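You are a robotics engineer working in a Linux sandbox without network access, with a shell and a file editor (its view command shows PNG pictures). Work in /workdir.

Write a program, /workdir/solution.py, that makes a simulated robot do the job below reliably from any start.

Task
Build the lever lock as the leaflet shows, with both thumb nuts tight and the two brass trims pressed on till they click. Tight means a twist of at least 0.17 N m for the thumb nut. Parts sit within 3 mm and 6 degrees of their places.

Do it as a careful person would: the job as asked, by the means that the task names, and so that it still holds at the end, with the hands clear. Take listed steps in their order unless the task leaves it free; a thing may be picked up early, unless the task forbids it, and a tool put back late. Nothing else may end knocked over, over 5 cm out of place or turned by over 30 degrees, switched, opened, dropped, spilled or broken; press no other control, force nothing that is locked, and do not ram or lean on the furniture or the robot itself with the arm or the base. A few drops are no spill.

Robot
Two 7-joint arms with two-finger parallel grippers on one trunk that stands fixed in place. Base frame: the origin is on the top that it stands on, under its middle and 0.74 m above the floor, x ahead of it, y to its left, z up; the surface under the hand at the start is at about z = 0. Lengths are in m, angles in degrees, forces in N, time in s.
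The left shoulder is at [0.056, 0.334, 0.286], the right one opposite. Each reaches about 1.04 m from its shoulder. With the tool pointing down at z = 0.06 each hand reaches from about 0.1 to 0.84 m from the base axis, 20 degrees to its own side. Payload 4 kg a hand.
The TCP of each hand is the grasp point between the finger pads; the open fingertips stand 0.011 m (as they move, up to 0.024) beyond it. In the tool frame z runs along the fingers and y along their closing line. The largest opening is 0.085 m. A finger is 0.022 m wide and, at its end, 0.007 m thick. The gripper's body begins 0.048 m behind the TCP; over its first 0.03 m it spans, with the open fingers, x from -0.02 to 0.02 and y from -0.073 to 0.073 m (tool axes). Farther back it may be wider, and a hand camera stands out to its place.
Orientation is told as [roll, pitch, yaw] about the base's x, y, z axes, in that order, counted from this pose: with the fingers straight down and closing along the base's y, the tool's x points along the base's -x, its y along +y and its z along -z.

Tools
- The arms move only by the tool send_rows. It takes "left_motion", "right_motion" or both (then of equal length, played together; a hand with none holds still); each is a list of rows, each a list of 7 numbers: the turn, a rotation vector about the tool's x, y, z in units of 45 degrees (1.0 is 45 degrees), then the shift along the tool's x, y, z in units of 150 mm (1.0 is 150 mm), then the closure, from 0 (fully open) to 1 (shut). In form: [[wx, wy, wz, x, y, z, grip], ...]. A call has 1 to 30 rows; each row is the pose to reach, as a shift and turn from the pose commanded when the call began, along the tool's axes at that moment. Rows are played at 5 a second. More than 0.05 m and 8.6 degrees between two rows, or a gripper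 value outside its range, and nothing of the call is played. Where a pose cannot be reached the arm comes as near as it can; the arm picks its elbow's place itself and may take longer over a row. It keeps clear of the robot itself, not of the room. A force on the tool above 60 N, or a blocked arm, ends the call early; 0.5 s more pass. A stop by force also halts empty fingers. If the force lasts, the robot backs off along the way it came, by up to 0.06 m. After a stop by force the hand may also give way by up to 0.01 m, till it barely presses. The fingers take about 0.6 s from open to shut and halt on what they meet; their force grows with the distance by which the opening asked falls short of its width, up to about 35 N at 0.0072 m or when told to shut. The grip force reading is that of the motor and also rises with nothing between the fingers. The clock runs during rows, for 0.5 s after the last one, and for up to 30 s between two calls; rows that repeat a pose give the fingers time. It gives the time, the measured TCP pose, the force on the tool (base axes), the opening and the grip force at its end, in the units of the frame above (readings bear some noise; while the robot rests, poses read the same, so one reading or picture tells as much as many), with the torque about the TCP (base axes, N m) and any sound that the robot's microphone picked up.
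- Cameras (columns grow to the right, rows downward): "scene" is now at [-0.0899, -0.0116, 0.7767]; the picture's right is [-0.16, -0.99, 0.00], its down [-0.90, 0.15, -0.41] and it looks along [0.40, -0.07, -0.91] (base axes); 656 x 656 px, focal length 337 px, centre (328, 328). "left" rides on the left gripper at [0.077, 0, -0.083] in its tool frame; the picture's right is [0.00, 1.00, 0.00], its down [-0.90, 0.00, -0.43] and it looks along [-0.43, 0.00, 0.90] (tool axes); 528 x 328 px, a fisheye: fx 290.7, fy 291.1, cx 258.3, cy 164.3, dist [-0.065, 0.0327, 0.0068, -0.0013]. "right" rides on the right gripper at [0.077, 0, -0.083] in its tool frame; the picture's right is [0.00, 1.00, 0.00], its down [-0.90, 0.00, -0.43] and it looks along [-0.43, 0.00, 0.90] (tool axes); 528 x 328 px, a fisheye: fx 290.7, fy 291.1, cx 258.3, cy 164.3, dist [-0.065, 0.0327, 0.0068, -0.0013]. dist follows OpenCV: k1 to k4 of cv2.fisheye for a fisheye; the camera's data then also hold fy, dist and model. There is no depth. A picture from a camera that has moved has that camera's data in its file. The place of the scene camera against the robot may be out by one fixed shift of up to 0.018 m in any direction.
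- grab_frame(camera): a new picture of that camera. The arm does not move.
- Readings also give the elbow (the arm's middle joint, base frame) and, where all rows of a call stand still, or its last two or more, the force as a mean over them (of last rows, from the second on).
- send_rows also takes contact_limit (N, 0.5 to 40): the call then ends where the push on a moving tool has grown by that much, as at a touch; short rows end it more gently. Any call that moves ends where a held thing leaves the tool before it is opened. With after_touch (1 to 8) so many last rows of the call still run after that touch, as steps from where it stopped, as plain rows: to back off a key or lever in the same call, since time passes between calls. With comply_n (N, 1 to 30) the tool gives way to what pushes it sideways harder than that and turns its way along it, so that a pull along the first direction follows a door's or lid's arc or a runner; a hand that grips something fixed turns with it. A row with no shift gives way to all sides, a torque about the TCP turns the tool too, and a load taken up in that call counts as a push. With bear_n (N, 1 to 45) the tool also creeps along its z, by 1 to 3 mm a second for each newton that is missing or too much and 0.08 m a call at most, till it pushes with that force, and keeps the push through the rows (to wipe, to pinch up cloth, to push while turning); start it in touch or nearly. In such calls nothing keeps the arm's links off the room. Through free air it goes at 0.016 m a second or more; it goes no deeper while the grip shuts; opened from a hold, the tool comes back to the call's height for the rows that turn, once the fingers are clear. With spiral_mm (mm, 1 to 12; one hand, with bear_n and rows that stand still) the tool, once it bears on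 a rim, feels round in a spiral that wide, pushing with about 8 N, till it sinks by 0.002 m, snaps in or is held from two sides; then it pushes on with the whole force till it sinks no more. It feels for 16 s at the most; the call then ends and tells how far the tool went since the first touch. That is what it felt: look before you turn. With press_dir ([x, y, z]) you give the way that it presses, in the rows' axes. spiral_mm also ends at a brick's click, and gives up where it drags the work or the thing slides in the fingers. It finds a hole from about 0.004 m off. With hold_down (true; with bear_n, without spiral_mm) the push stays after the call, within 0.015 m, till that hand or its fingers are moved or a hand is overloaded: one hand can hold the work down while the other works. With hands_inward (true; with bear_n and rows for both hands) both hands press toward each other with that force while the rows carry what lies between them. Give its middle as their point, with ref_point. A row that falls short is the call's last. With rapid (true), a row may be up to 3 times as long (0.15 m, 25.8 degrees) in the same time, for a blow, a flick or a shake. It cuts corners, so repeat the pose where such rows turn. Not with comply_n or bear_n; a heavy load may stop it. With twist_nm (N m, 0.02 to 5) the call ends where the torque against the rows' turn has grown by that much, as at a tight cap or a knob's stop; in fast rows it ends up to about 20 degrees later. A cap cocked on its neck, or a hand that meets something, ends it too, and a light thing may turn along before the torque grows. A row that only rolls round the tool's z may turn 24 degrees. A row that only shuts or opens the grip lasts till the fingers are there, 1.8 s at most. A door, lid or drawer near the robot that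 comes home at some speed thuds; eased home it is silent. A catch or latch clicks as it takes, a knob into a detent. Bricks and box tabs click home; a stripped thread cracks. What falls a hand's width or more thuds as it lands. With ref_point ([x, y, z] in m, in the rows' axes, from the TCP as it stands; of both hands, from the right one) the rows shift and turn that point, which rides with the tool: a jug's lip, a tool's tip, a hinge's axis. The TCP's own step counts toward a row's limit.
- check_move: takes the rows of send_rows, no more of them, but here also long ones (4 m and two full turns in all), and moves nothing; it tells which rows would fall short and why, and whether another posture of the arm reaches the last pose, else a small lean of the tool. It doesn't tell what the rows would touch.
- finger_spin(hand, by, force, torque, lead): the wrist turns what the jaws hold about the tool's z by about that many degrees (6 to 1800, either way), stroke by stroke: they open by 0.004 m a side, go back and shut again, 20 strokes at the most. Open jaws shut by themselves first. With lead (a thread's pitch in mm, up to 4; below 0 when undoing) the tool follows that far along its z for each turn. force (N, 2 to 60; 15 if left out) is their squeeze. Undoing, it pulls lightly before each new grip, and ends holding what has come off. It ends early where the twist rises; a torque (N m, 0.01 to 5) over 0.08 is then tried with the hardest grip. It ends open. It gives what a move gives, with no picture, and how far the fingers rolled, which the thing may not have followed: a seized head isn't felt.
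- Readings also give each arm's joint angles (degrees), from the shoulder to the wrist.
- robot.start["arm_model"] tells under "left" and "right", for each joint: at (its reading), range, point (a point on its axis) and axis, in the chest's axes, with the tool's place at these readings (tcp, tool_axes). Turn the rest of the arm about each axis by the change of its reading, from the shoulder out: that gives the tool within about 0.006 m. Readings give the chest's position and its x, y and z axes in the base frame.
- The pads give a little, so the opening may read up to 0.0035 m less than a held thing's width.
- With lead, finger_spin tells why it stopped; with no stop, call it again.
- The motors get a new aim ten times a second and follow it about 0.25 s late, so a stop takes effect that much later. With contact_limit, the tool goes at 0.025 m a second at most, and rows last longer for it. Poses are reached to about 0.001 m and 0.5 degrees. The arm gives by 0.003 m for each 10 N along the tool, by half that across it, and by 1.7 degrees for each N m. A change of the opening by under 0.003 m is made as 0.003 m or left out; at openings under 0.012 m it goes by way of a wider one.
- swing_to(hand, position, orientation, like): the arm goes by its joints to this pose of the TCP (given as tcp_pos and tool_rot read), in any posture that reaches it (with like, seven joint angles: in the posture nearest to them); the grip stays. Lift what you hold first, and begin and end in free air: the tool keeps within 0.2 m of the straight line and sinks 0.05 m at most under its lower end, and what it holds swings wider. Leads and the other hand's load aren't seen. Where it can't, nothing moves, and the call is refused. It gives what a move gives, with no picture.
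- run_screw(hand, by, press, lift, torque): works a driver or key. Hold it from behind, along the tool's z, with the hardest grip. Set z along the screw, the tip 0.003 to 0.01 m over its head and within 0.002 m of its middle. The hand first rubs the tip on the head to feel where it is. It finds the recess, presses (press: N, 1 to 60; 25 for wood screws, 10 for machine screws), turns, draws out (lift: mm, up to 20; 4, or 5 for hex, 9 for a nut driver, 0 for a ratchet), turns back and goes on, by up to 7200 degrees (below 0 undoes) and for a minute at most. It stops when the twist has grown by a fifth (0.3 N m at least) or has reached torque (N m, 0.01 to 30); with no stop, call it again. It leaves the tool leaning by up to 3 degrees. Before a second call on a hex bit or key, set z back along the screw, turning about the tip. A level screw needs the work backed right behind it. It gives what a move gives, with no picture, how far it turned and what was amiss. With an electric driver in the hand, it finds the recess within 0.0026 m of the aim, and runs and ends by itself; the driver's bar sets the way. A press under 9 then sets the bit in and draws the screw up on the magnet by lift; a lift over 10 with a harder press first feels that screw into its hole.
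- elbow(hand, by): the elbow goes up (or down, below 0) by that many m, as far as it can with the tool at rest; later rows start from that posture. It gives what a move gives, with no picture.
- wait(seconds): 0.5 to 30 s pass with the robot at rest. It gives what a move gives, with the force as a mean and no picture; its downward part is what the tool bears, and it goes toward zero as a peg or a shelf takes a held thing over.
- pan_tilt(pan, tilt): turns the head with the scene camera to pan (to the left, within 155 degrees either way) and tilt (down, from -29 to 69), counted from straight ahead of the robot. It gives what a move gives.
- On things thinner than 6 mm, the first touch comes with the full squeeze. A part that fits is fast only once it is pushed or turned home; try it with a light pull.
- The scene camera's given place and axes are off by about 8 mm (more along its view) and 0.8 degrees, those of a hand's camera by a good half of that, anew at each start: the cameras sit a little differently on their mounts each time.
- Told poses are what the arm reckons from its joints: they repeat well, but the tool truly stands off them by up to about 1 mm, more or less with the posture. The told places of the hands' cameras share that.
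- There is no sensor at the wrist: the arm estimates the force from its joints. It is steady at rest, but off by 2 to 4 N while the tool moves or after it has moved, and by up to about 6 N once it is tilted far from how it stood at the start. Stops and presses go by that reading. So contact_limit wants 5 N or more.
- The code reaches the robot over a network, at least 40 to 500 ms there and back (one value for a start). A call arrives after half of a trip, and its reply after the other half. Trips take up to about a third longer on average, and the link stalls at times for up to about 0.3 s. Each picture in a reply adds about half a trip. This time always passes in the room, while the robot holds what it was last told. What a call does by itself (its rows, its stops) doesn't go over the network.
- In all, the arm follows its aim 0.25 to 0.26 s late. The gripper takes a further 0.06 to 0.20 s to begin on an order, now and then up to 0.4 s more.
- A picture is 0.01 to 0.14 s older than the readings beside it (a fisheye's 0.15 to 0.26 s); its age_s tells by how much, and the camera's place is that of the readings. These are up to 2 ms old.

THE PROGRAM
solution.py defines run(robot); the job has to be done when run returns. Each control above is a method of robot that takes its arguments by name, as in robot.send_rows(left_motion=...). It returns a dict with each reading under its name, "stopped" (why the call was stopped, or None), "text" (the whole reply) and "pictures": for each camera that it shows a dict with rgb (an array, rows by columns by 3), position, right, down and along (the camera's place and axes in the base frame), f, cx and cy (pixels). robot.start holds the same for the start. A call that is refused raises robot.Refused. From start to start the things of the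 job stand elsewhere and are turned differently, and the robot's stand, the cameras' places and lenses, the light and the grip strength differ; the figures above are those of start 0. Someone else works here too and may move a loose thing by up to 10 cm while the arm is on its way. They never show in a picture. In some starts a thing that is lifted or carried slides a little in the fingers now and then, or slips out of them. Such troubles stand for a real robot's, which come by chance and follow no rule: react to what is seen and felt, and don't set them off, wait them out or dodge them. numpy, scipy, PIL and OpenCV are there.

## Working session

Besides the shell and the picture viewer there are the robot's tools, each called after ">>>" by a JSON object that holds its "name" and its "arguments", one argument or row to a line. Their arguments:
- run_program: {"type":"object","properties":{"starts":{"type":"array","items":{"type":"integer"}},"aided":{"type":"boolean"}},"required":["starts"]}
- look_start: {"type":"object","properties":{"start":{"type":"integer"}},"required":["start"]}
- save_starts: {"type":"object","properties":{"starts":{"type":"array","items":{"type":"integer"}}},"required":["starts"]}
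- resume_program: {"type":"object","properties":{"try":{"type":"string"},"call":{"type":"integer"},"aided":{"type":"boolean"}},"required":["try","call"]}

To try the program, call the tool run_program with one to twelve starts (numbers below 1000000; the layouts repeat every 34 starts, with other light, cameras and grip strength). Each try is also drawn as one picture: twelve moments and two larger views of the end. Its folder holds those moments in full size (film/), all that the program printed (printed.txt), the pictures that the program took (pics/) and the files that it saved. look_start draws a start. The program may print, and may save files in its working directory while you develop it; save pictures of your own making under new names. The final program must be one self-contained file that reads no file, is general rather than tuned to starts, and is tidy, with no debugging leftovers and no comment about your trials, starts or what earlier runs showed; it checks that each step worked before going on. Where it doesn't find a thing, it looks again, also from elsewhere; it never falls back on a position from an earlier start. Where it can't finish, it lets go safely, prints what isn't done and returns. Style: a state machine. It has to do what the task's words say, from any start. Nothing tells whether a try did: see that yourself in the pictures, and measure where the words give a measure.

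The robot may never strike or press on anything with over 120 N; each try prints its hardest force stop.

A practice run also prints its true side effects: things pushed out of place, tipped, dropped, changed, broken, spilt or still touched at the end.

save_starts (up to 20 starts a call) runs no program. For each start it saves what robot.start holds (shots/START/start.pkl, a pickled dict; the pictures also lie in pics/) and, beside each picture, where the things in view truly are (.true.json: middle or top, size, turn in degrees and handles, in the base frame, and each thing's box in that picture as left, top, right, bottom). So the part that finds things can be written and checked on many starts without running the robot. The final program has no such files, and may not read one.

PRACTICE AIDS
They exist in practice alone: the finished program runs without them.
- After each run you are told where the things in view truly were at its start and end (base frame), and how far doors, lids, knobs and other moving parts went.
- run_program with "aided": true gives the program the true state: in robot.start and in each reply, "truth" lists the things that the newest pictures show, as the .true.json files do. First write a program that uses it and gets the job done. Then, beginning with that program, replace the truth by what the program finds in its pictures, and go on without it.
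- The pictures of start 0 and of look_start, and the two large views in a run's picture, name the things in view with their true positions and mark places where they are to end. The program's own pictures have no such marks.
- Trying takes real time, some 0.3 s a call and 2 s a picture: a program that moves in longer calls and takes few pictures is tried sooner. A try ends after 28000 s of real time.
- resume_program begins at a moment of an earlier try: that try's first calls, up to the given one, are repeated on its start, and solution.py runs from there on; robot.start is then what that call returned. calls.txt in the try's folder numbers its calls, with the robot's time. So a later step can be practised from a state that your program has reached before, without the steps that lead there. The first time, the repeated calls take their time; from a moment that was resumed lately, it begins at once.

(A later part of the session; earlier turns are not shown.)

```bash
cd /workdir && cat src/80_job.py | head -290
```

```text
# ----------------------------------------------------------------------------------------------
# The job: a state machine in which each state is a method that gives the next one
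# ----------------------------------------------------------------------------------------------

class Job:
    # How far round the place where a part was lost each search goes, and from what height.
    SEARCHES = (130, 190), (200, 160), (np.inf, 240), (90, 130), (np.inf, 170), (np.inf, 200)

    def __init__(self, robot):
        self.cell = Cell(robot)
        self.lookout = Lookout(self.cell)
        self.bench = self.planner = self.plan = self.part = self.errand = self.lost = self.goal = self.held = None
        self.entry, self.gauged, self.placed, self.pressed = 0.0, 0.0, False, False
        self.tries, self.poked, self.flaws = collections.Counter(), [], []

    def run(self, state):
        while state:
            try:
                state = state()
            except (Trouble, ArithmeticError, LookupError, RuntimeError, ValueError, cv2.error) as trouble:
                print(f"{self.kind.name}: {trouble}")
                state = self.note_slip if isinstance(trouble, Slipped) else self.recover
            except Stuck as reason:
                print(f"{self.kind.name}: {reason}")
                state = self.pass_over if self.placed else self.give_up

    @property
    def arm(self):
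        return self.plan.arm

    @property
    def step(self):
        """The leaflet's next step, or that of a part which has to be set aside first."""
        return self.errand or STEPS[min(len(self.bench.fitted), len(STEPS) - 1) if self.bench else 0]

    @property
    def kind(self):
        return self.step[0]

    def seat(self, case):
        """The pose in which the next part is let go."""
        return case @ shift(z=self.kind.drop) @ self.step[1]

    def count(self, what, limit):
        self.tries[what] += 1
        if self.tries[what] > limit:
            raise Stuck(f"too many tries to {what}")
        return self.tries[what]

    # Looking round

    def find_case(self):
        turn_of_head = (None, 0, 40, -40)[self.count("find the case", 4) - 1]
        reply = self.cell.reading
        if turn_of_head is not None:
            self.cell.call("pan_tilt", pan=turn_of_head, tilt=60)
            reply = self.cell.call("grab_frame", camera="scene")
        limbs = [arm.limb for arm in self.cell.arms]
        for _, guess in case_guesses(Picture(reply["pictures"]["scene"], "scene"))[:3]:
            self.cell.room = Room(level(guess), limbs)
            picture, _ = self.lookout.look(apply(level(guess), grid((-90, 0, 90), (-80, 0, 80), 30)), 160, sight=300)
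            case, worth = see_case(picture, level(guess), 30)
            note("case", case[:3, 3], yaw_of(case), worth)
            if worth > 0.45:
                self.cell.room = Room(level(case), limbs)
                self.bench = Bench(level(case), self.cell.room)
                self.planner = Planner(self.bench)
                self.bench.observe(picture)
                return self.survey
        return self.find_case

    def scan(self, spots, height, kinds):
        """Looks at the spots until all parts of these kinds have been seen for sure."""
        while len(spots) > 2 and set(kinds) & set(self.bench.missing()):
            try:
                picture, shown = self.lookout.look(spots, height, sight=1.9 * height)
            except NoWay:
                return
            self.bench.observe(picture)
            note("scan", len(spots), shown.sum(), [kind.name for kind in self.bench.missing()])
            if not shown.any():
                return
            spots = spots[~shown]

    def survey(self):
        self.scan(self.bench.spots(), 240, self.bench.wanted)
        return self.choose

    def seek(self):
        """Looks for the next part round the place where it was lost and all over the bench, in turn."""
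        attempt = self.count("find it", len(self.SEARCHES))
        spots, (radius, height) = self.bench.spots(), self.SEARCHES[attempt - 1]
        if attempt > 1:
            self.bench.strayed = self.kind
        if attempt > 3:
            self.bench.maybe_inside = True
        if self.lost is not None:
            self.scan(spots[length((spots - self.lost)[:, :2]) < radius], height, [self.kind])
        elif radius == np.inf:
            self.scan(spots, height, [self.kind])
        return self.seek if len(self.bench.of_kind(self.kind)) < self.bench.wanted.count(self.kind) else self.choose

    def lose(self, point):
        self.lost, self.tries["find it"], self.bench.maybe_inside = point, 0, self.bench.in_case(point, 55)

    def doubt(self, pose):
        """Notes that the part may lie anyhow near this pose."""
        self.bench.replace(self.part, Part(self.kind, pose, Bench.DOUBTFUL + 0.01, strayed=True))
        self.bench.strayed = self.kind
        self.lose(apply(pose, self.kind.middle))
        return self.choose

    def miss(self, pictures):
        """Forgets the part, which is not where it was thought to be, and looks for it elsewhere in these pictures."""
        self.bench.refute(self.part)
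        for picture in pictures:
            self.bench.observe(picture)
        return self.seek

    def examine(self):
        """Looks from two sides at a part that has strayed, to learn how it lies."""
        self.count("make out how it lies", 36)
        part, (kind, place), pictures = self.part, self.step, []
        spots = np.r_[part.points[::len(part.points) // 24 + 1], part.middle + grid((-25, 0, 25), (-25, 0, 25), 5)]
        with contextlib.suppress(NoWay):
            for _ in range(2):
                eyes = [picture.eye for picture in pictures]
                pictures.append(self.lookout.look(spots, 130, eyes, 290, self.bench.things(part))[0])
        if not pictures:
            return self.miss(pictures)
        near = length((part.middle - apply(self.bench.case @ place, kind.middle))[:2]) < 30
        if kind not in FELT and near and self.settle(self.bench.sits(pictures, kind, place)):
            return self.accept
        found = self.bench.identify(pictures, part)
        note("examined", found.worth, found.middle, found.middle - part.middle, kind.tilt(found.pose), self.astray(found))
        for picture in pictures: show(picture, [(kind.shape, found.pose)])
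        if found.worth < (0.54 if kind is FOLLOWER else 0.45):
            return self.miss(pictures)
        found.worth, found.views = max(found.worth, Bench.SURE + 0.01), pictures
        self.bench.replace(part, found)
        self.part, self.lost = found, found.middle
        if kind not in FELT and np.all(self.astray(found) < (2.2, 4.5)) and self.settle(place):
            return self.accept
        self.placed &= np.all(self.astray(found) < (6, 15))
        self.bench.observe(pictures[-1], found)
        return self.choose

    def astray(self, part):
        """By what distance and angle the part is off its place in the lock."""
        place, middle = self.bench.case @ self.step[1], shift(*part.kind.middle)
        return min((apart(part.pose @ twin @ middle, place @ middle) for twin in part.kind.twins), key=lambda off: off[1])

    # Taking a part

    def choose(self):
        if len(self.bench.fitted) == len(STEPS):
            return self.finish
        blocker = not self.placed and self.tries["clear the way"] < 6 and self.bench.in_the_way(*STEPS[len(self.bench.fitted)])
        self.errand = blocker and (blocker.kind, dict(STEPS)[blocker.kind])
        self.tries["clear the way"] += bool(blocker)
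        parts = [blocker] if blocker else self.bench.of_kind(self.kind)
        parts = [part for part in parts if part.strayed][:1] or parts
        if not parts:
            return self.seek
        self.part = parts[0]
        if self.part.strayed and not self.part.views:
            return self.examine
        willing = [arm for arm in self.cell.arms if self.tries[arm.side] <= self.tries[self.cell.other(arm).side] + 1]
        goal = None if blocker else self.seat(self.bench.case)
        plan = self.planner.plan(willing, parts, goal) or (len(willing) < 2 and self.planner.plan(self.cell.arms, parts, goal))
        if not plan:
            self.count("find a way to take it", 3)
            return self.doubt(self.part.pose)
        self.plan, self.part = plan, plan.part
        note("plan", self.kind.name, self.arm.side, plan.cost, plan.final, 180 - tilt_of(plan.take.tool), 180 - tilt_of(plan.put.tool), plan.take.cost, plan.put.cost, plan.width, self.kind.tilt(plan.put.pose))
        return self.approach

    def hover(self, tool, distance, least):
        """The pose this far back from the given one, raised till the fingers can open, and how far they can: `least` or more."""
        pose = backed(tool, distance)
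        headroom = Relief(pose[:3, 3], self.bench.things()).headroom(apply(pose, hand_points(WIDE, 50, 15)), 6)
        pose = shift(z=max(0, 6 - headroom)) @ pose
        clear = (opening for opening in (WIDE, 65, 45) if self.cell.room.clearance(apply(pose, hand_points(opening))) > 5)
        return pose, max(least, next(clear, least))

    def approach(self):
        """Goes over the part and looks whether it still lies as it did."""
        self.count("get at it", 28)
        arm, part, take = self.arm, self.part, self.plan.take
        hover, opening = self.hover(take.tool, 45, take.opening)
        if opening < arm.asked_opening:
            arm.open(opening)
        self.cell.travel(arm, [raised(hover), hover, take.tool])
        arm.move(hover, opening, step=25, rest=1)
        picture, known = arm.look(), len(part.views) > 1 or part.strayed
        if self.bench.share_shown(picture, part) < 0.35:
            note("hidden", self.bench.share_shown(picture, part))
            return self.grasp if part.views else self.doubt(part.pose)
        now = self.bench.confirm(picture, part) if known else self.bench.measure(picture, part)
        note("close look", now.worth, (inverse(part.pose) @ now.pose)[:3, 3], rotation_vector(inverse(part.pose) @ now.pose), len(part.views))
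        if part.strayed: show(picture, [(part.kind.shape, now.pose)])
        if now.worth < 0.27:
            self.lose(part.middle)
            return self.miss([picture])
        if known:
            self.plan = self.plan._replace(take=take._replace(tool=now.pose @ inverse(part.pose) @ take.tool))
            part.pose = now.pose
            return self.grasp
        if now.worth < 0.46:
            return self.doubt(now.pose)
        part.pose, part.worth, part.eye, part.views = now.pose, max(now.worth, Bench.SURE + 0.01), now.eye, now.views
        self.bench.observe(picture, part)
        again = self.planner.stand(self.plan, part.pose)
        if again and again.cost < take.cost + 1 and np.all(apart(again.tool, take.tool) < (15, 25)):
            self.plan = self.plan._replace(take=again)
            return self.grasp
        state = self.choose()
        if state == self.approach and self.part is part and self.arm is arm:
            if np.all(apart(self.plan.take.tool, take.tool) < (15, 25)):
                return self.grasp
        return state

    def grasp(self):
        arm, take, width = self.arm, self.plan.take, self.plan.width
        arm.move(self.hover(take.tool, 30, take.opening)[0], take.opening, step=15, rest=2)
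        fingers = apply(take.tool, hand_points(take.opening))
        depth = -Relief(take.tool[:3, 3], self.bench.things()).headroom(fingers, 12)
        arm.move(backed(take.tool, min(max(depth, 0) + 8, length((arm.aim - take.tool)[:3, 3]))), step=6)
        arm.feel(take.tool, step=2)
        off = (inverse(arm.tool) @ take.tool)[:3, 3]
        note("down", off, take.opening, arm.opening)
        blocked = arm.tool[2, 3] - take.tool[2, 3] > 2.5 or length(off) > 4
        if blocked or not arm.close_on(width):
            note("closed", arm.opening, width)
            if arm.opening < 2:
                self.bench.refute(self.part)
            arm.open(take.opening)
            self.doubt(self.part.pose)
            raise Trouble("the fingers met something beside it" if blocked else "the fingers did not close on it")
        note("closed", arm.opening, width, arm.read("ft_force"))
        self.plan = self.plan._replace(held=shift(off[0], 0, off[2]) @ self.plan.held)
        arm.load, arm.gripped, self.placed = load_of(self.kind, self.plan.held), arm.opening, False
        closed = arm.aim
        if self.kind in FELT and self.plan.final and self.astray(self.part)[0] < 9:
            if self.kind is KEY:
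                return self.release
            if arm.move(shift(z=10) @ closed, step=2, contact_limit=12):
                arm.move(closed)
                self.goal = level(closed @ self.plan.held, self.seat(self.bench.case)[2, 3])
                return self.screw
        arm.move(shift(z=20) @ closed, step=5)
        return self.gauge if self.kind is KNOB and self.plan.final else self.carry

    def gauge(self):
        """Measures how the knob's square spindle is turned, over the bench against several backgrounds."""
        arm, held, base = self.arm, self.plan.held, shift(z=20) @ self.plan.take.tool
        points, things = np.r_[apply(held, KNOB.shape.points), hand_points(self.plan.width)], self.bench.things(self.part)
        base = shift(z=max(0, 10 - Relief(base[:3, 3], things).headroom(apply(base, points), 45))) @ base
        if length((base - arm.aim)[:2, 3]) > 10:
            self.cell.bring(arm, [base], points, things)
        self.tries["gauge"] += 1
        self.gauged, pictures = arm.opening, []
        for z, yaw in (0, 0), (15, 0), (15, 30), (15, -30), (40, -60), (40, 0), (40, 60):
            tool = about(base, yaw) @ shift(z=z) @ base
            if not yaw or self.cell.passes(arm, tool):
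                arm.move(tool, step=15)
                if self.rolled():
                    return self.gauge
                pictures.append(arm.look())
        heads = [inverse(picture.tool) @ fit([picture], KNOB_HEAD, picture.tool @ held, [1, 1, 1, 0.5, 0.5, 0]) for picture in pictures]
        held = held @ turn(z=see_spindle(pictures, np.median(heads, 0)))
        note("gauge", yaw_of(inverse(self.plan.held) @ held), np.array([see_spindle(pictures[k::2], np.median(heads, 0)) for k in (0, 1)]))
        self.plan = self.plan._replace(held=held)
        put = self.planner.stand(self.plan, self.seat(self.bench.case), seat=True)
        if not put:
            return self.set_down
        self.plan = self.plan._replace(put=put)
        return self.carry

    def rolled(self):
        """Whether the knob's faceted head has rolled between the pads since it was gauged, as their opening tells."""
        return self.kind is KNOB and abs(self.arm.opening - self.gauged) > 0.25 and self.tries["gauge"] < 5

    # Putting it in its place

    def carry(self):
        arm, put = self.arm, self.plan.put
        points = np.r_[apply(put.pose, self.kind.shape.points), apply(put.tool, hand_points(self.plan.width))]
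```

```bash
cd /workdir && cat src/80_job.py | tail -n +291
```

```text
        self.entry = max(self.kind.entry, -Relief(put.pose[:3, 3], self.bench.things(self.part)).headroom(points, 3))
        self.goal, self.held = put.pose, self.plan.held
        above = shift(z=self.entry + 6) @ put.pose @ inverse(self.plan.held)
        turns = strokes(put.pose, put.tool) if self.plan.final and self.kind is NUT else []
        self.cell.bring(arm, [above, put.tool, *turns], apply(inverse(put.tool), points), self.bench.things(self.part))
        arm.move(above, step=6)
        self.tries["insert"] = 0
        return self.align if self.plan.final else self.insert

    def align(self):
        """Measures the case and the held part in one picture, so that the camera's own errors cancel."""
        if self.rolled():
            return self.gauge
        arm, plan = self.arm, self.plan
        picture = arm.look()
        held = see_held(picture, self.kind, self.held, 0.05 if self.tries["insert"] else 0.25)
        case, borne_out = see_case(picture, self.bench.case, 0, [(self.kind.shape, arm.tool @ held)], self.bench.assembly())
        grip = shift(z=tip_depth(arm.opening) - 5); change = inverse(grip) @ held @ inverse(self.held) @ grip
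        note("align", borne_out, (inverse(self.bench.case) @ case)[:3, 3], "held", change[:3, 3], rotation_vector(change))
        show(picture, [(self.bench.assembly(), case), (self.kind.shape, arm.tool @ held)])
        if borne_out < 0.25 or np.any(apart(case, self.bench.case) > (4, 2)):
            case = self.bench.case
        self.plan = plan._replace(held=held)
        if np.any(apart(inverse(held), inverse(self.held)) > (2.5, 4)):
            self.held = held
            self.count("follow its slides", 8)
            put = self.planner.stand(self.plan, self.seat(self.bench.case), seat=True)
            note("slid", put and put.cost)
            if not put:
                return self.set_down
            self.plan = self.plan._replace(put=put)
            arm.load = load_of(self.kind, held)
            if np.any(apart(put.tool, plan.put.tool) > (15, 20)):
                return self.carry
        twin = inverse(self.seat(self.bench.case)) @ self.plan.put.pose
        self.goal = level(self.seat(case), self.seat(case)[2, 3]) @ twin
        return self.insert

    def insert(self):
        """Lowers the part by feel. Where it does not go in, it is measured anew, and then tried a little to each side."""
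        arm, failures = self.arm, self.tries["insert"]
        aside = ((0, 0), (0, 0), (1.2, 0), (-1.2, 0), (0, 1), (0, -1), (2.4, 0), (-2.4, 0), (3.6, 0), (-3.6, 0))
        self.goal = shift(*apply(turn(z=yaw_of(arm.aim @ DOWN)), [*aside[failures], 0])) @ self.goal
        target = self.goal @ inverse(self.plan.held)
        berth = self.kind.berth * self.plan.final * self.bench.case[:3, 0]
        above = shift(*berth + (self.entry + 2) * UP) @ target
        arm.move(above, step=4)
        self.cell.sounds.discard("snap")
        if not berth.any() or arm.feel(shift(z=2) @ target):
            arm.feel(shift(z=-2) @ target)
        note("insert", (inverse(self.bench.case) @ arm.tool - inverse(self.bench.case) @ target)[:3, 3], arm.read("ft_force"))
        if not self.plan.final:
            return self.release
        gap = arm.tool[2, 3] - target[2, 3]
        if gap > self.kind.slack:
            self.tries["insert"] += 1
            arm.move(shift(z=4) @ above, step=4)
            if self.tries["insert"] == (4 if self.kind is COVER else len(aside)):
                raise Trouble("it does not go into its place")
            if arm.opening > arm.gripped + 0.3 and self.kind is not KNOB:
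                raise Trouble("it has tipped between the pads")
            return self.gauge if self.kind is KNOB and self.tries["insert"] == 4 and self.tries["gauge"] < 3 else self.align
        if self.kind is NUT and gap < 3:
            arm.move(shift(z=4) @ above, step=4)
            self.plan = self.plan._replace(held=self.plan.held @ NUT.turned(x=180))
            raise Trouble("it slides down its stud, so it is upside down")
        return {NUT: self.screw, KNOB: self.centre}.get(self.kind, self.release)

    def screw(self):
        """Runs the nut down in strokes round its stud, until the fingers slip on it under a firm twist."""
        arm, seated = self.arm, self.goal @ inverse(self.plan.held)
        height, half = arm.tool[2, 3] - seated[2, 3], STROKE / 2

        def sweep(start, end, z):
            return [about(self.goal, yaw) @ shift(z=z) @ seated for yaw in np.linspace(start, end, 13)]

        arm.play(sweep(0, -half, height - 1.5))
        arm.load, arm.gripped = NO_LOAD, None
        idle, firm = [0.0], 0
        while firm < 3 and height > -3:
            back, onward = sweep(-half, half, max(height, 0)), sweep(half, -half, max(height, 0) - 0.3)
            arm.play([arm.aim, *back, back[-1], *onward], [self.plan.put.opening] * 14 + [0] * 14)
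            if not arm.holds(self.plan.width):
                break
            height -= STROKE / 360 * PITCH
            firm += arm.twist - np.median(idle) > TIGHT and height < 3
            idle += [arm.twist] * bool(height > 3)
            note("~stroke", height, arm.twist, yaw_of(arm.tool @ inverse(arm.aim)), arm.read("wrist_torque")[2], arm.read("ft_force"), arm.opening)
        if firm < 3:
            arm.open(self.plan.put.opening)
            self.doubt(shift(z=max(height, 0)) @ self.goal)
            raise Trouble("it did not run down tight")
        note("tight", height)
        return self.release

    def centre(self):
        """Turns the knob gently to the end of its play and from there to the middle, setting the follower straight on the way."""
        arm, seated, twists = self.arm, self.arm.aim, []
        hand, around = hand_points(self.plan.width), Relief(self.goal[:3, 3], self.bench.things(self.part))

        def turned(share):
            return about(self.goal, share * KNOB_PLAY) @ seated

        def free(tool):
            return self.cell.passes(arm, tool) and around.headroom(apply(tool, hand)) > 0

        way = next((way for way in (1, -1) if all(free(turned(way * share)) for share in (-1, 1, 2))), None)
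        note("centre", way)
        if way is None:
            return self.release
        for share in np.linspace(0, 2, 19):
            arm.play([turned(way * share)] * 2)
            twists.append(way * arm.twist)
            note("~centre", way * share * KNOB_PLAY, arm.twist, arm.opening)
            if len(twists) > 3 and np.median(twists[:-2]) - max(twists[-2:]) > 0.2:
                break
        end = yaw_of(arm.tool @ inverse(seated)) / KNOB_PLAY
        note("centred", (end - way) * KNOB_PLAY)
        for back in 1.5, 1:
            arm.move(turned(end - way * back), rest=1)
        return self.release

    def release(self):
        arm, part, put = self.arm, self.part, self.plan.put
        arm.play([arm.tool if self.kind.drop else arm.aim])
        arm.open(put.opening)
        self.placed, self.pressed = self.plan.final, self.kind in TRIMS and "snap" in self.cell.sounds
        part.pose, part.eye, part.views = put.pose, put.pose[:3, 3] + 300 * UP, []
        if not self.plan.final and self.kind.tilt(put.pose) > 12:
            self.planner.tumbled.append(-put.pose[2, :3])
            arm.move(shift(*15 * way_out(arm.aim)[:2]) @ arm.aim, step=3)
        hover, opening = self.hover(arm.aim, 45, put.opening)
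        arm.move(backed(arm.aim, 15), step=4)
        arm.move(hover, step=12)
        if self.plan.final:
            part.pose = shift(z=-self.kind.drop) @ put.pose
            arm.open(opening)
            return self.inspect
        self.count("take it anew", 14)
        return self.doubt(put.pose) if part.strayed else self.choose

    def inspect(self):
        """Looks whether the part sits in its place. A nut that came tight, a trim that clicked and a key that went down do."""
        kind, place = self.step
        if self.settle(place if kind in FELT or self.pressed else self.bench.sits([self.arm.look()], kind, place)):
            return self.accept
        self.count("get it to sit right", 4)
        return self.doubt(self.part.pose)

    def settle(self, place):
        """Notes where in the case the part sits; tells whether it does."""
        self.goal = place
        return place is not None

    def accept(self):
        self.part.pose = self.bench.case @ self.goal
        return self.press if self.kind in TRIMS and not self.pressed else self.note_done

    def press(self):
        """Rubs the trim round with the fingertips so that it finds its recess, and pushes harder and harder until it clicks."""
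        pokes = self.planner.pokes([self.arm, self.cell.other(self.arm)], Part(self.kind, shift(z=-0.5) @ self.bench.case @ self.goal))
        arm, tool = next((poke for poke in pokes if all(apart(poke[1], old)[1] > 55 for old in self.poked[-3:])), pokes[0])
        above = shift(z=12) @ tool
        self.cell.travel(arm, [raised(above), tool])
        arm.move(above, POKE, step=15, rest=1)
        arm.feel(shift(z=-4) @ tool)
        self.cell.sounds.discard("snap")
        self.poked.append(tool)
        touch = arm.aim
        note("~touch", arm.read("ft_force"), (arm.tool - tool)[:3, 3])
        arm.play([shift(*apply(turn(z=45 * row), (min(row, 24 - row, 8) / 5, 0, -3))) @ touch for row in range(25)])
        while "snap" not in self.cell.sounds and length(arm.read("ft_force")) < 53 and touch[2, 3] - arm.aim[2, 3] < 32:
            note("~push", touch[2, 3] - arm.aim[2, 3], arm.read("ft_force"), (arm.tool - tool)[:3, 3], arm.opening)
            if arm.move(shift(z=-3 if length(arm.read("ft_force")) < 44 else -1.2) @ arm.aim, step=1, rest=1):
                break
        note("press", self.cell.sounds, arm.read("ft_force"), (arm.tool - tool)[:3, 3], 180 - tilt_of(tool))
        arm.move(above, step=5)
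        arm.rise()
        if "snap" not in self.cell.sounds:
            if len(self.poked) < 8:
                return self.press
            self.flaws.append(f"the {self.kind.name} did not click")
        return self.note_done

    def note_done(self):
        self.bench.fitted.append((self.kind, self.goal))
        self.bench.replace(self.part)
        self.bench.strayed = self.lost = None
        self.bench.maybe_inside = self.placed = self.pressed = False
        self.bench.add([])
        for notes in self.tries, self.poked, self.planner.failed, self.planner.tumbled:
            notes.clear()
        return self.choose

    # Troubles, and the end

    def note_slip(self):
        pose = self.arm.tool @ self.plan.held
        fall = Relief(pose[:3, 3], self.bench.things(self.part)).headroom(apply(pose, self.kind.shape.points))
        self.doubt(shift(z=-max(fall, 0)) @ pose)
        self.count("hold it", 8)
        self.back_off()
        return self.choose

    def back_off(self):
        self.arm.move(backed(self.arm.tool, 20), step=5)
        self.arm.rise()

    def recover(self):
        self.count("get over troubles", 10)
        if self.plan is None:
            return self.choose if self.bench else self.find_case
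        self.tries[self.arm.side] += 1
        self.planner.failed.append((self.plan.put if self.arm.gripped else self.plan.take).tool)
        if self.arm.gripped:
            return self.set_down
        self.back_off()
        if self.tries["get over troubles"] > 1:
            self.cell.stand_back(self.bench.case[:3, 3] + 200 * UP)
        return self.choose

    def set_down(self):
        """Plans to let the held part go at a free spot, or else where it was taken."""
        plan, take = self.plan, self.plan.take
        self.plan = self.planner.way_down(plan) or plan._replace(held=inverse(take.tool) @ take.pose, put=take, final=False)
        self.part.strayed = True
        return self.carry

    def pass_over(self):
        """Goes on after a part that was felt to go down into its place, and that no picture shows to be off it."""
        self.flaws.append(f"the {self.kind.name} may not sit right")
        self.goal = self.step[1]
        return self.note_done

    def give_up(self):
        for arm in self.cell.arms:
            with contextlib.suppress(Trouble):
                if arm.gripped:
                    arm.feel(shift(z=-arm.aim[2, 3]) @ arm.aim, step=3)
                    arm.open(arm.opening + 6)
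            with contextlib.suppress(Trouble):
                arm.rise()
        left = STEPS[len(self.bench.fitted):] if self.bench else STEPS
        print("Not done:", ", ".join(kind.name for kind, _ in left))

    def finish(self):
        for arm in self.cell.arms:
            arm.rise()
        if "pop" in self.cell.sounds:
            self.flaws.append("a trim was heard to come off")
        print("Not done: " + ", ".join(self.flaws) if self.flaws else "The lock is built.")


def run(robot):
    job = Job(robot)
    job.run(job.find_case)
```

```bash
cd /workdir && cat src/40_finding.py
```

```text
# ----------------------------------------------------------------------------------------------
# Finding things in pictures
# ----------------------------------------------------------------------------------------------

def case_guesses(picture):
    """Poses at which the picture may show the case, the likeliest first."""
    tiles = np.array(list(itertools.product(range(-100, 900, 130), range(-900, 950, 130), [0])), float)
    tiles = tiles[picture.inside(picture.project(tiles), 10)]
    found = [match(picture, CASE_OUTLINE, [planar(*tile, yaw) for yaw in range(0, 180, 6)], 75)[0] for tile in tiles]
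    guesses = []
    for _, pose in sorted(found, key=lambda item: -item[0])[:5]:
        for flip in (0, 180):
            near = match(picture, CASE, [pose @ turn(z=flip + yaw) for yaw in (-3, 0, 3)], 12)[0][1]
            near = fit([picture], CASE, near, [10, 10, 3, 0, 0, 10])
            guesses.append((agreement(picture, CASE, near) + 0.15 * paper_behind(picture, near), near))
    return sorted(guesses, key=lambda item: -item[0])


def paper_behind(picture, case):
    """How bright the picture is where the leaflet stands behind a case in this pose, from 0 to 1."""
    x, z = np.meshgrid(np.linspace(-180, 180, 19), np.linspace(10, 150, 8))
    pixels = picture.project(apply(case, np.dstack([x, LEAFLET_FOOT + z * np.tan(LEAFLET_SLOPE), z])))
    return float(np.median(picture.sample(pixels).min(2))) / 255


def locate(picture, shape, poses, radius, tint=None, others=(), step=10.0, tries=3):
    """The likeliest few poses of a thing that lies within `radius` of one of these, which are `step` degrees apart."""
    found = []
    for score, pose in match(picture, shape, poses, radius, tint)[:tries]:
        if score < 0.45 and len(poses) > 1 and tint is not None:
            break
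        middle = apply(pose, shape.points.mean(0))
        about = [planar(*middle, yaw) @ shift(*-middle) @ pose for yaw in np.array([-0.4, -0.2, 0, 0.2, 0.4]) * step]
        pose = match(picture, shape, about, 6, tint)[0][1] if step else pose
        found.append(fit([picture], shape, pose, [2, 2, 0, 0, 0, 3], shift(*middle), others))
    return found


def large_things(picture, shape):
    """Poses at which a large flat thing may lie anywhere in the picture."""
    rough = match(picture.levelled(2.5), shape, [planar(*picture.eye[:2], 0, yaw) for yaw in range(0, 360, 5)], 330)
    return [locate(picture, shape, [pose @ turn(z=flip) for flip in (0, 180)], 20, step=8, tries=1)[0] for _, pose in rough[:2]]


def patches(picture, colour, taken=0):
    """Points on the bench where the picture shows patches of this colour outside the `taken` pixels, the clearest first."""
    thinnest = np.ones([int({"coil": 3, "steel": 7}.get(colour, 4) / picture.grain) + 1] * 2)
    smooth = cv2.GaussianBlur(cv2.morphologyEx(picture.tint(colour) * (1 - taken), cv2.MORPH_OPEN, thinnest), (0, 0), 3 / picture.grain)
    rows, columns = np.nonzero((smooth == cv2.dilate(smooth, np.ones((5, 5)))) & (smooth > 0.25))
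    order = np.argsort(-smooth[rows, columns])
    points = picture.on_plane(np.c_[columns, rows][order].astype(float), 12)
    return spaced(points[length(points - picture.eye) < 480], 18)


def lying_keys(picture, heights):
    """Points at which the picture may show the key lying flat at one of these heights, the likeliest first."""
    poses = [planar(*picture.eye[:2], z, yaw) @ rest for z in heights for rest in KEY.rests for yaw in range(0, 360, 8)]
    return spaced([apply(pose, KEY.middle) for _, pose in match(picture.levelled(1.5), KEY.shape, poses, 200)], 25)


def meet(pictures, kind, pose, radius):
    """Slides the part over each picture and puts it where the lines of sight meet; gives a score and that pose."""
    middle, scores, points = apply(pose, kind.shape.points.mean(0)), [], []
    for picture in pictures:
        score, moved = (match(picture, kind.shape, [pose], radius, picture.tint(kind.colour)) or [(0, pose)])[0]
        scores.append(score)
        points.append(middle + (moved - pose)[:3, 3])
    rays = unit(np.array(points) - [picture.eye for picture in pictures])
    across = 1.002 * np.eye(3) - rays[:, None] * rays[..., None]
    point = np.linalg.solve(across.sum(0), np.einsum("nij,nj->i", across, points))
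    miss = length(np.einsum("nij,nj->ni", across, point - points)).max()
    return np.mean(scores) - 0.04 * max(0, miss - 1), shift(*(point - middle)) @ pose


def attitudes(pictures, kind, point, radius, count):
    """The likeliest poses of a part that lies anyhow near the point: each on one of its sides, and tilted to fit best."""
    sides = [planar(*point, yaw) @ side @ shift(*-kind.middle) for side in kind.sides
             for yaw in np.arange(0, 360 / (kind.turns if abs(side[2, 2]) > 0.9 else 1), np.clip(400 / kind.radius, 8, 20))]
    begun = []
    for _, pose in sorted((meet(pictures, kind, pose, radius) for pose in sides), key=lambda item: -item[0]):
        if len(begun) < count and all(apart(pose @ twin, old)[1] > 35 for old in begun for twin in kind.twins):
            begun.append(pose)
            best = meet(pictures, kind, pose, 5)
            for angle, axis in itertools.product((22, 14, 8), np.eye(3)):
                tilted = (best[1] @ kind.turned(*axis * way) for way in (angle, -angle))
                best = max(best, *(meet(pictures, kind, pose, 4) for pose in tilted), key=lambda item: item[0])
            yield pose, best[1]


def settled(kind, pose, relief):
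    """The pose near this one in which the part lies lowest on the relief."""
    middle = apply(pose, kind.middle)
    tilts = Rotation.from_rotvec(grid(np.arange(-12, 13), np.arange(-12, 13), 0), degrees=True)
    points = (apply(pose, kind.shape.points[::2]) - middle) @ tilts.as_matrix().transpose(0, 2, 1)
    sinks = relief.headroom(points * (0.93, 0.93, 1) + middle)
    best = np.argmax(sinks - 0.3 * tilts.magnitude())
    return shift(*middle - sinks[best] * UP) @ turn(*tilts[best].as_rotvec(degrees=True)) @ shift(*-middle) @ pose


def likeness(picture, kind, pose, others=()):
    """How well the picture bears out a part in this pose, by its edges and its colour: 0 to 1."""
    shown = picture.shows(apply(pose, kind.shape.points[::4]), others).mean()
    edges = agreement(picture, kind.shape, pose, others)
    if kind in BOARDS:
        top = np.dstack(np.meshgrid(*np.linspace(kind.shape.low, kind.shape.high, 12)[1:-1, :2].T, BOARD))
        red, _, blue = np.moveaxis(picture.sample(picture.project(apply(pose, top))), 2, 0)
        edges *= np.interp(np.mean(red > 1.25 * blue), (0.2, 0.5), (0.5, 1.05))
    if shown < 0.3 or kind.colour is None:
        return (1.5 if kind is KEY else 1.3) * edges * min(1.0, 0.2 + shown)
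    body, tint = picture.silhouette(kind.shape, pose), picture.tint(kind.colour)
    rim = int(2 * picture.focal[0] / length(pose[:3, 3] - picture.eye)) + 1
    around = cv2.dilate(body, None, iterations=2 * rim) > cv2.dilate(body, None, iterations=rim // 2)
    colour = tint[body > 0].mean() - (0.5 if kind is FOLLOWER else 1) * tint[around].mean()
    return float(colour if kind is SPRING else (edges + colour) / 2) * min(1.0, 0.2 + shown)


def mottling(picture, pose):
    """How unevenly the top of a nut in this pose is lit; 0 if that face is not in sight."""
    points = np.concatenate([np.c_[arc(0, 0, radius), np.full(36, 13)] for radius in np.linspace(5, 9.2, 7)])
    points = points[picture.shows(apply(pose, points), [(NUT.shape, pose)])]
    if len(points) < 100:
        return 0.0
    light = np.log(picture.sample(picture.project(apply(pose, points))).mean(1) + 20)
    x, y, _ = points.T
    terms = np.c_[np.ones(len(x)), x, y, x * x - y * y, x * y]
    return np.std(light - terms @ np.linalg.lstsq(terms, light, rcond=None)[0])


def evidence(pictures, kind, pose, others):
    """How well the pictures bear out a part in this pose. Either way up a nut has much the same outline, but its top is plain."""
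    worth = np.mean([likeness(picture, kind, pose, others) for picture in pictures])
    if kind is NUT and len(pictures) > 1 and tilt_of(pose) < 45:
        worth -= np.interp(max(mottling(picture, pose) for picture in pictures), (0.012, 0.035), (0, 0.25))
    return worth


def either_side_up(pictures, kind, pose, others):
    """Of a part in this pose and the same turned over, the pose whose few telltale edges the pictures bear out."""
    over = TURNED_OVER[kind]
    marked = cdist(kind.shape.points, apply(over, kind.shape.points)).min(1) > 0.75
    poses = pose, fit(pictures, kind.shape, pose @ over, [1, 1, 0.3, 1, 1, 2], shift(*apply(pose, kind.middle)), others)
    return max(poses, key=lambda pose: sum(agreement(picture, kind.shape, pose, others, marked) for picture in pictures))


def see_case(picture, guess, radius, others=(), shape=CASE):
    """The case's pose in the picture, sought within `radius` of the guess, and how well it fits."""
    if radius:
        yaws = np.arange(-(radius // 6), radius // 6 + 1) * 2
        guess = match(picture, CASE, [guess @ turn(z=yaw) for yaw in yaws], radius)[0][1]
    for spread in ([5, 5, 3, 0.5, 0.5, 3], [2, 2, 1, 0.3, 0.3, 1]):
        guess = fit([picture], shape, guess, spread, others=others)
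    return guess, agreement(picture, shape, guess, others)


def see_spindle(pictures, held):
    """How far the held knob is turned from this pose, by the tip of its square spindle in these pictures.

    The spindle mirrors its surroundings: its faces, the edge between them and the ground have other colours in each."""
    first, pose = pictures[0], pictures[0].tool @ held
    if not first.shows(apply(pose, [(0, 0, 0), (0, 0, 3)]), [(KNOB_HEAD, pose)]).all():
        return 0.0
    near, head = (cv2.dilate(first.silhouette(shape, pose), None, iterations=margin)
                  for shape, margin in ((KNOB_SPINDLE, 3), (KNOB_HEAD, 2)))
    pixels, axis = np.argwhere(near > head)[:, ::-1], 10 * pose[:3, 2]
    light = np.hstack([(picture.image[near > head] / picture.image[near > head].mean()) ** 1.6 for picture in pictures])

    def misfit(values):
        yaw, across, down, swell, sharpness = values
        tip = apply(pose @ turn(z=yaw), KNOB_SPINDLE.solids[0][0][0])
        tip = np.roll(tip, 1 - np.argmin(length(tip - first.eye)), 0)[:3]
        corners = first.project(np.r_[tip[:1] + axis, tip, tip[:0:-1] + axis]) + (across, down)
        normals = unit(corners[1:] - corners[[0, 1, 2, 3, 2]])[:, ::-1] * (-1, 1)
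        beyond = np.tanh(np.exp(sharpness) * (pixels @ normals.T - np.sum(corners[1:] * normals, 1) - swell * (np.arange(5) < 4)))
        body = np.prod((1 - beyond[:, :4]) / 2, 1, keepdims=True)
        terms = np.c_[(1 - body) * np.c_[np.ones(len(pixels)), pixels - corners[2]], body * beyond[:, 4:] ** np.arange(3)]
        return np.r_[(light - terms @ np.linalg.lstsq(terms, light, rcond=None)[0]).ravel(), 0.15 * values[3:]]

    fits = (least_squares(misfit, [yaw, 0, 0, 0, 0], x_scale=[5, 1, 1, 1, 1], loss="soft_l1", f_scale=0.04, max_nfev=25)
            for yaw in (-30, -8, 8, 30))
    return wrap(min(fits, key=lambda result: result.cost).x[0], 90)


def see_held(picture, kind, held, trust):
    """The pose, in the tool's axes, of a part that was last known to be held in the given one.

    A pose to which it may have slid must fit better by `trust`. The key shows too little of itself to tell."""
    grip, before = picture.tool @ shift(z=tip_depth(picture.opening) - 5), picture.tool @ held
    guesses = [before] if kind is KEY else [before, *slides(picture, kind.shape, before, grip)]
    fits = [fit([picture], kind.shape, guess, [1, 0.4, 0.7, 0.5, 1, 2], grip) for guess in guesses]
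    worths = [likeness(picture, kind, pose) + trust * (rank == 0) for rank, pose in enumerate(fits)]
    note("held", np.array(worths))
    pose = fits[np.argmax(worths)]
    if kind is KNOB:
        pose = pose @ turn(z=yaw_of(inverse(pose) @ before))
    return inverse(picture.tool) @ pose


class Part:
    """A part as it was last seen, from where, and how sure that sighting is.

    One that has `strayed` need not rest in its usual way; `views` are the close pictures taken of it where it lies."""

    def __init__(self, kind, pose, worth=1.0, eye=None, strayed=False):
        self.kind, self.pose, self.worth, self.strayed, self.views = kind, pose, worth, strayed, []
        self.eye = self.middle + 200 * UP if eye is None else eye

    @property
    def distance(self):
        return length(self.eye - self.middle)

    def seated(self, height):
        """The pose on the same line of sight in which the part rests at this height."""
        ray = self.eye - self.middle
        return shift(*ray * (height - apply(self.pose, self.kind.shape.points)[:, 2].min()) / ray[2]) @ self.pose

    @property
    def middle(self):
        return apply(self.pose, self.kind.middle)

    @property
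    def points(self):
        return apply(self.pose, self.kind.shape.points[::3])

    def covers(self, picture, point):
        """Whether the picture shows this part where it would show the point."""
        return Delaunay(picture.project(self.points)).find_simplex(picture.project(point)) >= 0

    def overlaps(self, other):
        gap = length(self.middle - other.middle)
        if self.strayed or other.strayed:
            return self.kind is other.kind and gap < self.kind.radius
        if gap > self.kind.radius + other.kind.radius or (self.kind in BOARDS) != (other.kind in BOARDS):
            return False
        return any(np.mean(Delaunay(a.points[:, :2]).find_simplex(b.points[:, :2]) >= 0) > 0.2
                   for a, b in ((self, other), (other, self)))


class Bench:
    """What is known of the bench: the case with the parts fitted so far, the boards and the loose parts.

    A part of the kind that has `strayed` is sought in any attitude, and in the case too if it is `maybe_inside`."""

    SURE, DOUBTFUL = 0.55, 0.3

    def __init__(self, case, room):
        self.case, self.room = case, room
        self.fitted, self.loose, self.refuted = [], [], []
        self.strayed, self.maybe_inside = None, False

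    @property
    def wanted(self):
        return BOARDS + [kind for kind, _ in STEPS[len(self.fitted):]]

    def of_kind(self, *kinds):
        return [part for part in self.loose if part.kind in kinds]

    def missing(self):
        """The kinds of which not all parts have been seen for sure."""
        sure = [part.kind for part in self.loose if part.worth > self.SURE]
        return [kind for kind in dict.fromkeys(self.wanted) if sure.count(kind) < self.wanted.count(kind)]

    def lock(self):
        """The case and the fitted parts, as shapes with their poses."""
        return [(CASE, self.case), *((kind.shape, pose) for kind, pose in self.fitted_in_place())]

    def fitted_in_place(self):
        return [(kind, self.case @ place) for kind, place in self.fitted]

    def assembly(self):
        return Assembly([(CASE, np.eye(4)), *((kind.shape, place) for kind, place in self.fitted)])

    def spots(self):
        """A grid of points over the part of the bench where parts may lie."""
        spots = apply(self.case, grid(range(-480, 401, 30), range(-330, 391, 30), 8))
        return spots[(self.room.workplace(spots) > 10) & (self.room.robot(spots) > 10)]

    def things(self, without=None):
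        """The lock and the loose parts, as shapes with their poses."""
        return self.lock() + [(part.kind.shape, part.pose) for part in self.loose if part is not without]

    def ours(self, points):
        """Which points lie on this kit's share of the bench."""
        x, y, _ = np.moveaxis(apply(self.room.back, points), -1, 0)
        return (x > -500) & (x < 410) & (y > -365) & (self.room.workplace(points) > 0) & (self.room.robot(points) > 0)

    def in_case(self, points, margin=0):
        return np.all(np.abs(apply(inverse(self.case), points)[..., :2]) - margin < (85, 73), -1)

    def in_the_way(self, kind, place):
        """The loose part, if any, that one of this kind would meet as it comes down into its place."""
        points = apply(self.case @ place, kind.shape.points)
        near = [part for part in self.loose if part.kind not in (kind, *BOARDS) and self.in_case(part.points, 15).any()]
        return next((part for part in near if Relief(part.middle, [(part.kind.shape, part.pose)]).headroom(points, 3) < 0), None)

    def support(self, kind, eye, point):
        """The heights at which a part seen from the eye in line with the point may rest, the likeliest first."""
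        for board in self.of_kind(*BOARDS):
            top, shape = 2 * BOARD if board.kind is LEVER_BOARD and kind in LEVERS else BOARD, board.kind.shape
            share = (top + kind.middle[2] - point[2]) / (eye[2] - point[2])
            local = apply(inverse(board.pose), point + (eye - point) * share)
            inside = min(*(local - shape.low)[:2], *(shape.high - local)[:2])
            if inside > -4:
                return [top] if inside > 4 else [top, 0]
        return [0]

    def share_shown(self, picture, part):
        points = part.points[::5]
        tall = [(other.kind.shape, other.pose) for other in self.of_kind(KEY, KNOB) if other is not part]
        return np.mean(picture.shows(points, [(CASE, self.case), *tall]) & self.room.in_sight(picture.eye, points, picture.balls))

    def rate(self, picture, kind, pose):
        part = Part(kind, pose, 0.0, picture.eye)
        if self.ours(part.points).mean() > 0.6 and self.in_case(part.points).mean() < 0.3:
            clear = self.room.in_sight(picture.eye, part.points[::5], picture.balls).mean()
            part.worth = likeness(picture, kind, pose, [(CASE, self.case)]) * (1 + clear) / 2
        return part

    def track(self, picture, part):
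        """The part as the picture shows it, if it has hardly moved."""
        kind = part.kind
        if kind is KEY and tilt_of(part.pose) < 20 and self.of_kind(KEY_BOARD):
            pose = self.of_kind(KEY_BOARD)[0].pose @ KEY_STAND
            return self.rate(picture, KEY, fit([picture], KEY.shape, pose, [0.5, 0.5, 0, 0, 0, 1]))
        pose = locate(picture, kind.shape, [part.pose], 6, picture.tint(kind.colour), [(CASE, self.case)], step=8 if kind.radius > 30 else 20)[0]
        return self.rate(picture, kind, pose)

    def recognise(self, picture, kind, point):
        """The part of this kind that best explains the patch at the point."""
        found = [Part(kind, np.eye(4), 0.0)]
        for height, (rank, rest) in itertools.product(self.support(kind, picture.eye, point), enumerate(kind.rests)):
            turns = kind.turns if abs(rest[2, 2]) > 0.99 else 1
            yaws = np.arange(0, 360 / turns, 15 if kind.radius < 25 else 10) if turns < ROUND else [0]
            middle = picture.on_plane(picture.project(point), height + apply(rest, kind.middle)[2])
            poses = [planar(*middle[:2], height, yaw) @ rest for yaw in yaws]
            for pose in locate(picture, kind.shape, poses, kind.radius, picture.tint(kind.colour), [(CASE, self.case)],
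                               step=12 * (turns < ROUND), tries=2):
                found.append(self.rate(picture, kind, pose))
                found[-1].worth -= 0.05 * (rank > 0)
        return max(found, key=lambda part: part.worth)

    def measure(self, picture, part):
        """The part as this close picture shows it, together with the earlier ones if it has not moved since."""
        now = self.track(picture, part)
        if part.kind.colour:
            anew = self.recognise(picture, part.kind, part.middle)
            now = anew if anew.worth > now.worth + 0.02 else now
        now.views = [picture, *(part.views if length(now.middle - part.middle) < 6 else [])]
        if len(now.views) > 1:
            now.pose = fit(now.views, part.kind.shape, now.pose, [2, 2, 0, 0, 0, 3], shift(*now.middle), [(CASE, self.case)])
        return now

    def confirm(self, picture, part):
        """The part, whose pose is well known, as this picture shows it."""
        pose = fit([picture], part.kind.shape, part.pose, [1.5, 1.5, 0, 0, 0, 2], shift(*part.middle), self.lock())
        return Part(part.kind, pose, likeness(picture, part.kind, pose, self.lock()))

    def work_out(self, pictures, kind, point, radius, count=6, without=None):
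        """The part that best explains what the pictures show near the point, if it may lie anyhow and on anything."""
        things = self.lock() + [(part.kind.shape, part.pose) for part in self.loose
                                if part.worth > self.SURE and not part.strayed and part is not without]
        relief, found = Relief(point, things), []

        def weigh(pose, at_rest):
            for spread in [[2, 2, 0.3, 0, 0, 4]] if at_rest else [[3, 3, 3, 6, 6, 6]] * 2:
                pose = fit(pictures, kind.shape, pose, spread, shift(*apply(pose, kind.middle)), things)
            if kind is SPRING:
                pose = pose @ kind.turned(x=-np.degrees(np.arctan2(pose[2, 1], pose[2, 2])))
            part = Part(kind, pose, 0.06 * at_rest - 0.04 * (kind.tilt(pose) > 140), pictures[-1].eye, strayed=True)
            sunk, gap = np.mean(relief.headroom(part.points[:, None]) < -2), relief.headroom(part.points, 1.5)
            part.worth += evidence(pictures, kind, pose, things)
            part.worth -= 0.8 * sunk + np.clip(0.015 * (gap - 2), 0, 0.25) + np.mean(~self.ours(part.points))
            found.append(part)

        def weigh_both(plain, tilted):
            weigh(tilted, False)
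            for pose in (plain, found[-1].pose):
                weigh(meet(pictures[:1], kind, settled(kind, pose, relief), 6)[1], True)

        for poses in attitudes(pictures, kind, point, radius, count):
            weigh_both(*poses)
        if kind is KEY:
            weigh_both(*[max(found, key=lambda part: part.worth).pose @ turn(z=180)] * 2)
        return max(found, key=lambda part: part.worth)

    def identify(self, pictures, part):
        """The part as these close pictures show it: as it was thought to lie, or anyhow near there or at a lead.

        The key stands only in a hole, and then shows so little that it is taken to be there until the fingers miss it."""
        kind, pose, lock = part.kind, part.pose, self.lock()
        if kind is KEY and tilt_of(pose) < 45:
            for hole in self.case @ dict(STEPS)[KEY], *(board.pose @ KEY_STAND for board in self.of_kind(KEY_BOARD)):
                if length((hole - pose)[:2, 3]) < 12 and not self.refutals(standing := Part(KEY, hole, strayed=True)):
                    return standing
            pose = level(pose, pose[2, 3]) @ KEY.rests[0]
        pose = fit(pictures, kind.shape, pose, [2, 2, 0, 0, 0, 4], shift(*apply(pose, kind.middle)), lock)
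        found = [Part(kind, pose, evidence(pictures, kind, pose, lock), pictures[-1].eye, strayed=True)]
        for point in spaced([part.middle, *itertools.islice(self.leads(pictures[0], kind), 4)], 25):
            found.append(self.work_out(pictures, kind, point, 22, without=part))
            if max(sighting.worth for sighting in found) > (0.8 if kind is KEY else 0.65):
                break
        note("identify", np.array([sighting.worth for sighting in found]))
        best = max(found, key=lambda sighting: sighting.worth - 0.15 * self.refutals(sighting))
        if kind in TURNED_OVER:
            best.pose = either_side_up(pictures, kind, best.pose, lock)
        return best

    def sits(self, pictures, kind, place):
        """The pose, in the case's axes, in which the pictures show the part in its place; None if they do not."""
        others, found = self.lock(), []
        for picture in pictures:
            case, _ = see_case(picture, self.case, 0, [(kind.shape, self.case @ place)], self.assembly())
            pose = fit([picture], kind.shape, case @ place, [1.5, 1.5, 0.5, 0.5, 0.5, 3], others=others)
            worth = agreement(picture, kind.shape, pose, others) + likeness(picture, kind, pose, others)
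            note("sits", worth, (inverse(case @ place) @ pose)[:3, 3], rotation_vector(inverse(case @ place) @ pose))
            show(picture, [(self.assembly(), case), (kind.shape, pose)])
            found.append((worth, level(inverse(case) @ pose, place[2, 3])))
        worth, pose = max(found, key=lambda item: item[0])
        least = 1.15 if kind in (*LEVERS, *TRIMS, COVER) else 0.75
        return pose if worth > least and np.all(apart(pose, place) < (2.6, 5)) else None

    def leads(self, picture, kind):
        """Points at which the picture may show a part of this kind that has strayed, the likeliest first."""
        if kind is COVER:
            points = [apply(pose, kind.middle) for pose in large_things(picture, kind.shape)]
        elif kind is KEY:
            points = lying_keys(picture, (2, LID + 3))[:6]
        else:
            known = self.fitted_in_place() + [(part.kind, part.pose) for part in self.loose if part.worth > self.SURE]
            alike = {"brass": "yellow", "yellow": "brass"}.get(kind.colour), kind.colour
            masks = [picture.silhouette(other.shape, pose) for other, pose in known if other.colour and other.colour in alike]
            taken = cv2.dilate(np.max([0 * picture.rgb[..., 0], *masks], 0), None, iterations=3)
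            points = patches(picture, kind.colour, taken)
        for point in points:
            ray = picture.on_plane(picture.project(point), np.arange(80.0, 5, -2)[:, None])
            point = ray[np.argmax(np.r_[Relief(point, self.things()).headroom(ray[:-1, None]) < 6, True])]
            if self.ours(point) and (self.maybe_inside or not self.in_case(point, 6)):
                if self.room.in_sight(picture.eye, point[None], picture.balls) and picture.shows(point[None]):
                    yield point

    def search(self, picture, kinds):
        """Adds the parts of these kinds that the picture shows in places not yet accounted for."""
        for kind in kinds:
            if kind is KEY and self.of_kind(KEY_BOARD):
                self.add([self.track(picture, Part(KEY, KEY_STAND))])
            if kind is self.strayed:
                self.add([self.work_out([picture], kind, point, min(kind.radius, 40), 3)
                          for point in itertools.islice(self.leads(picture, kind), 5)])
            if kind.colour is None and kind is not KEY:
                self.add([self.rate(picture, kind, pose) for pose in large_things(picture, kind.shape)])
        for colour in COLOURS:
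            if any(kind.colour == colour for kind in kinds):
                alike = [kind for kind in dict.fromkeys(self.wanted) if kind.colour == colour]
                points = patches(picture, colour)
                points = points[self.ours(points) & ~self.in_case(points) & picture.shows(points, [(CASE, self.case)])]
                for point in points[self.room.in_sight(picture.eye, points, picture.balls)][:12]:
                    sure = [part for part in self.loose if part.worth > self.SURE and part.kind not in BOARDS]
                    if not any(part.covers(picture, point) for part in sure):
                        self.add([self.recognise(picture, kind, point) for kind in alike])

    def add(self, sightings):
        """Keeps the surest sightings that do not overlap, as many of each kind as are wanted."""
        for part in sightings:
            part.strayed = part.kind is self.strayed
        sightings, self.loose = self.loose + sightings, []
        for part in sorted(sightings, key=lambda part: -part.worth):
            room = self.wanted.count(part.kind) > len(self.of_kind(part.kind))
            if room and part.worth > self.DOUBTFUL + 0.25 * self.refutals(part) and not any(map(part.overlaps, self.loose)):
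                self.loose.append(part)

    def refutals(self, part):
        """How often a sighting like this one has proved false."""
        return sum((old.kind, old.strayed) == (part.kind, part.strayed) and length(old.middle - part.middle) < 15
                   for old in self.refuted)

    def replace(self, part, *parts):
        self.loose = [*parts, *(other for other in self.loose if other is not part)]

    def refute(self, part):
        """Forgets a part that is not where it was thought to be."""
        self.replace(part)
        self.refuted.append(part)

    def observe(self, picture, known=None):
        """Checks the known parts that the picture shows, but for the `known` one, and looks for the missing ones."""
        for part in sorted(self.loose, key=lambda part: part.kind not in BOARDS):
            distance = length(part.middle - picture.eye)
            steady = part is known or part.strayed
            if not steady and distance < max(part.distance, 260) and self.share_shown(picture, part) > 0.85:
                now = self.track(picture, part)
                if now.worth > min(part.worth, self.SURE) and now.distance < part.distance + 40:
                    part.pose, part.worth, part.eye = now.pose, now.worth, now.eye
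                elif now.worth < self.DOUBTFUL + 0.1:
                    part.worth = min(part.worth, self.DOUBTFUL + 0.01)
        sought = []
        while kinds := [kind for kind in self.missing() if kind not in sought]:
            self.search(picture, kinds)
            sought += kinds
        for part in self.loose:
            heights = self.support(part.kind, part.eye, part.middle)
            steady = part is known or part.strayed or part.kind in BOARDS
            if not steady and all(length(part.seated(z) - part.pose).max() > 1 for z in heights):
                part.pose = part.seated(heights[0])
```

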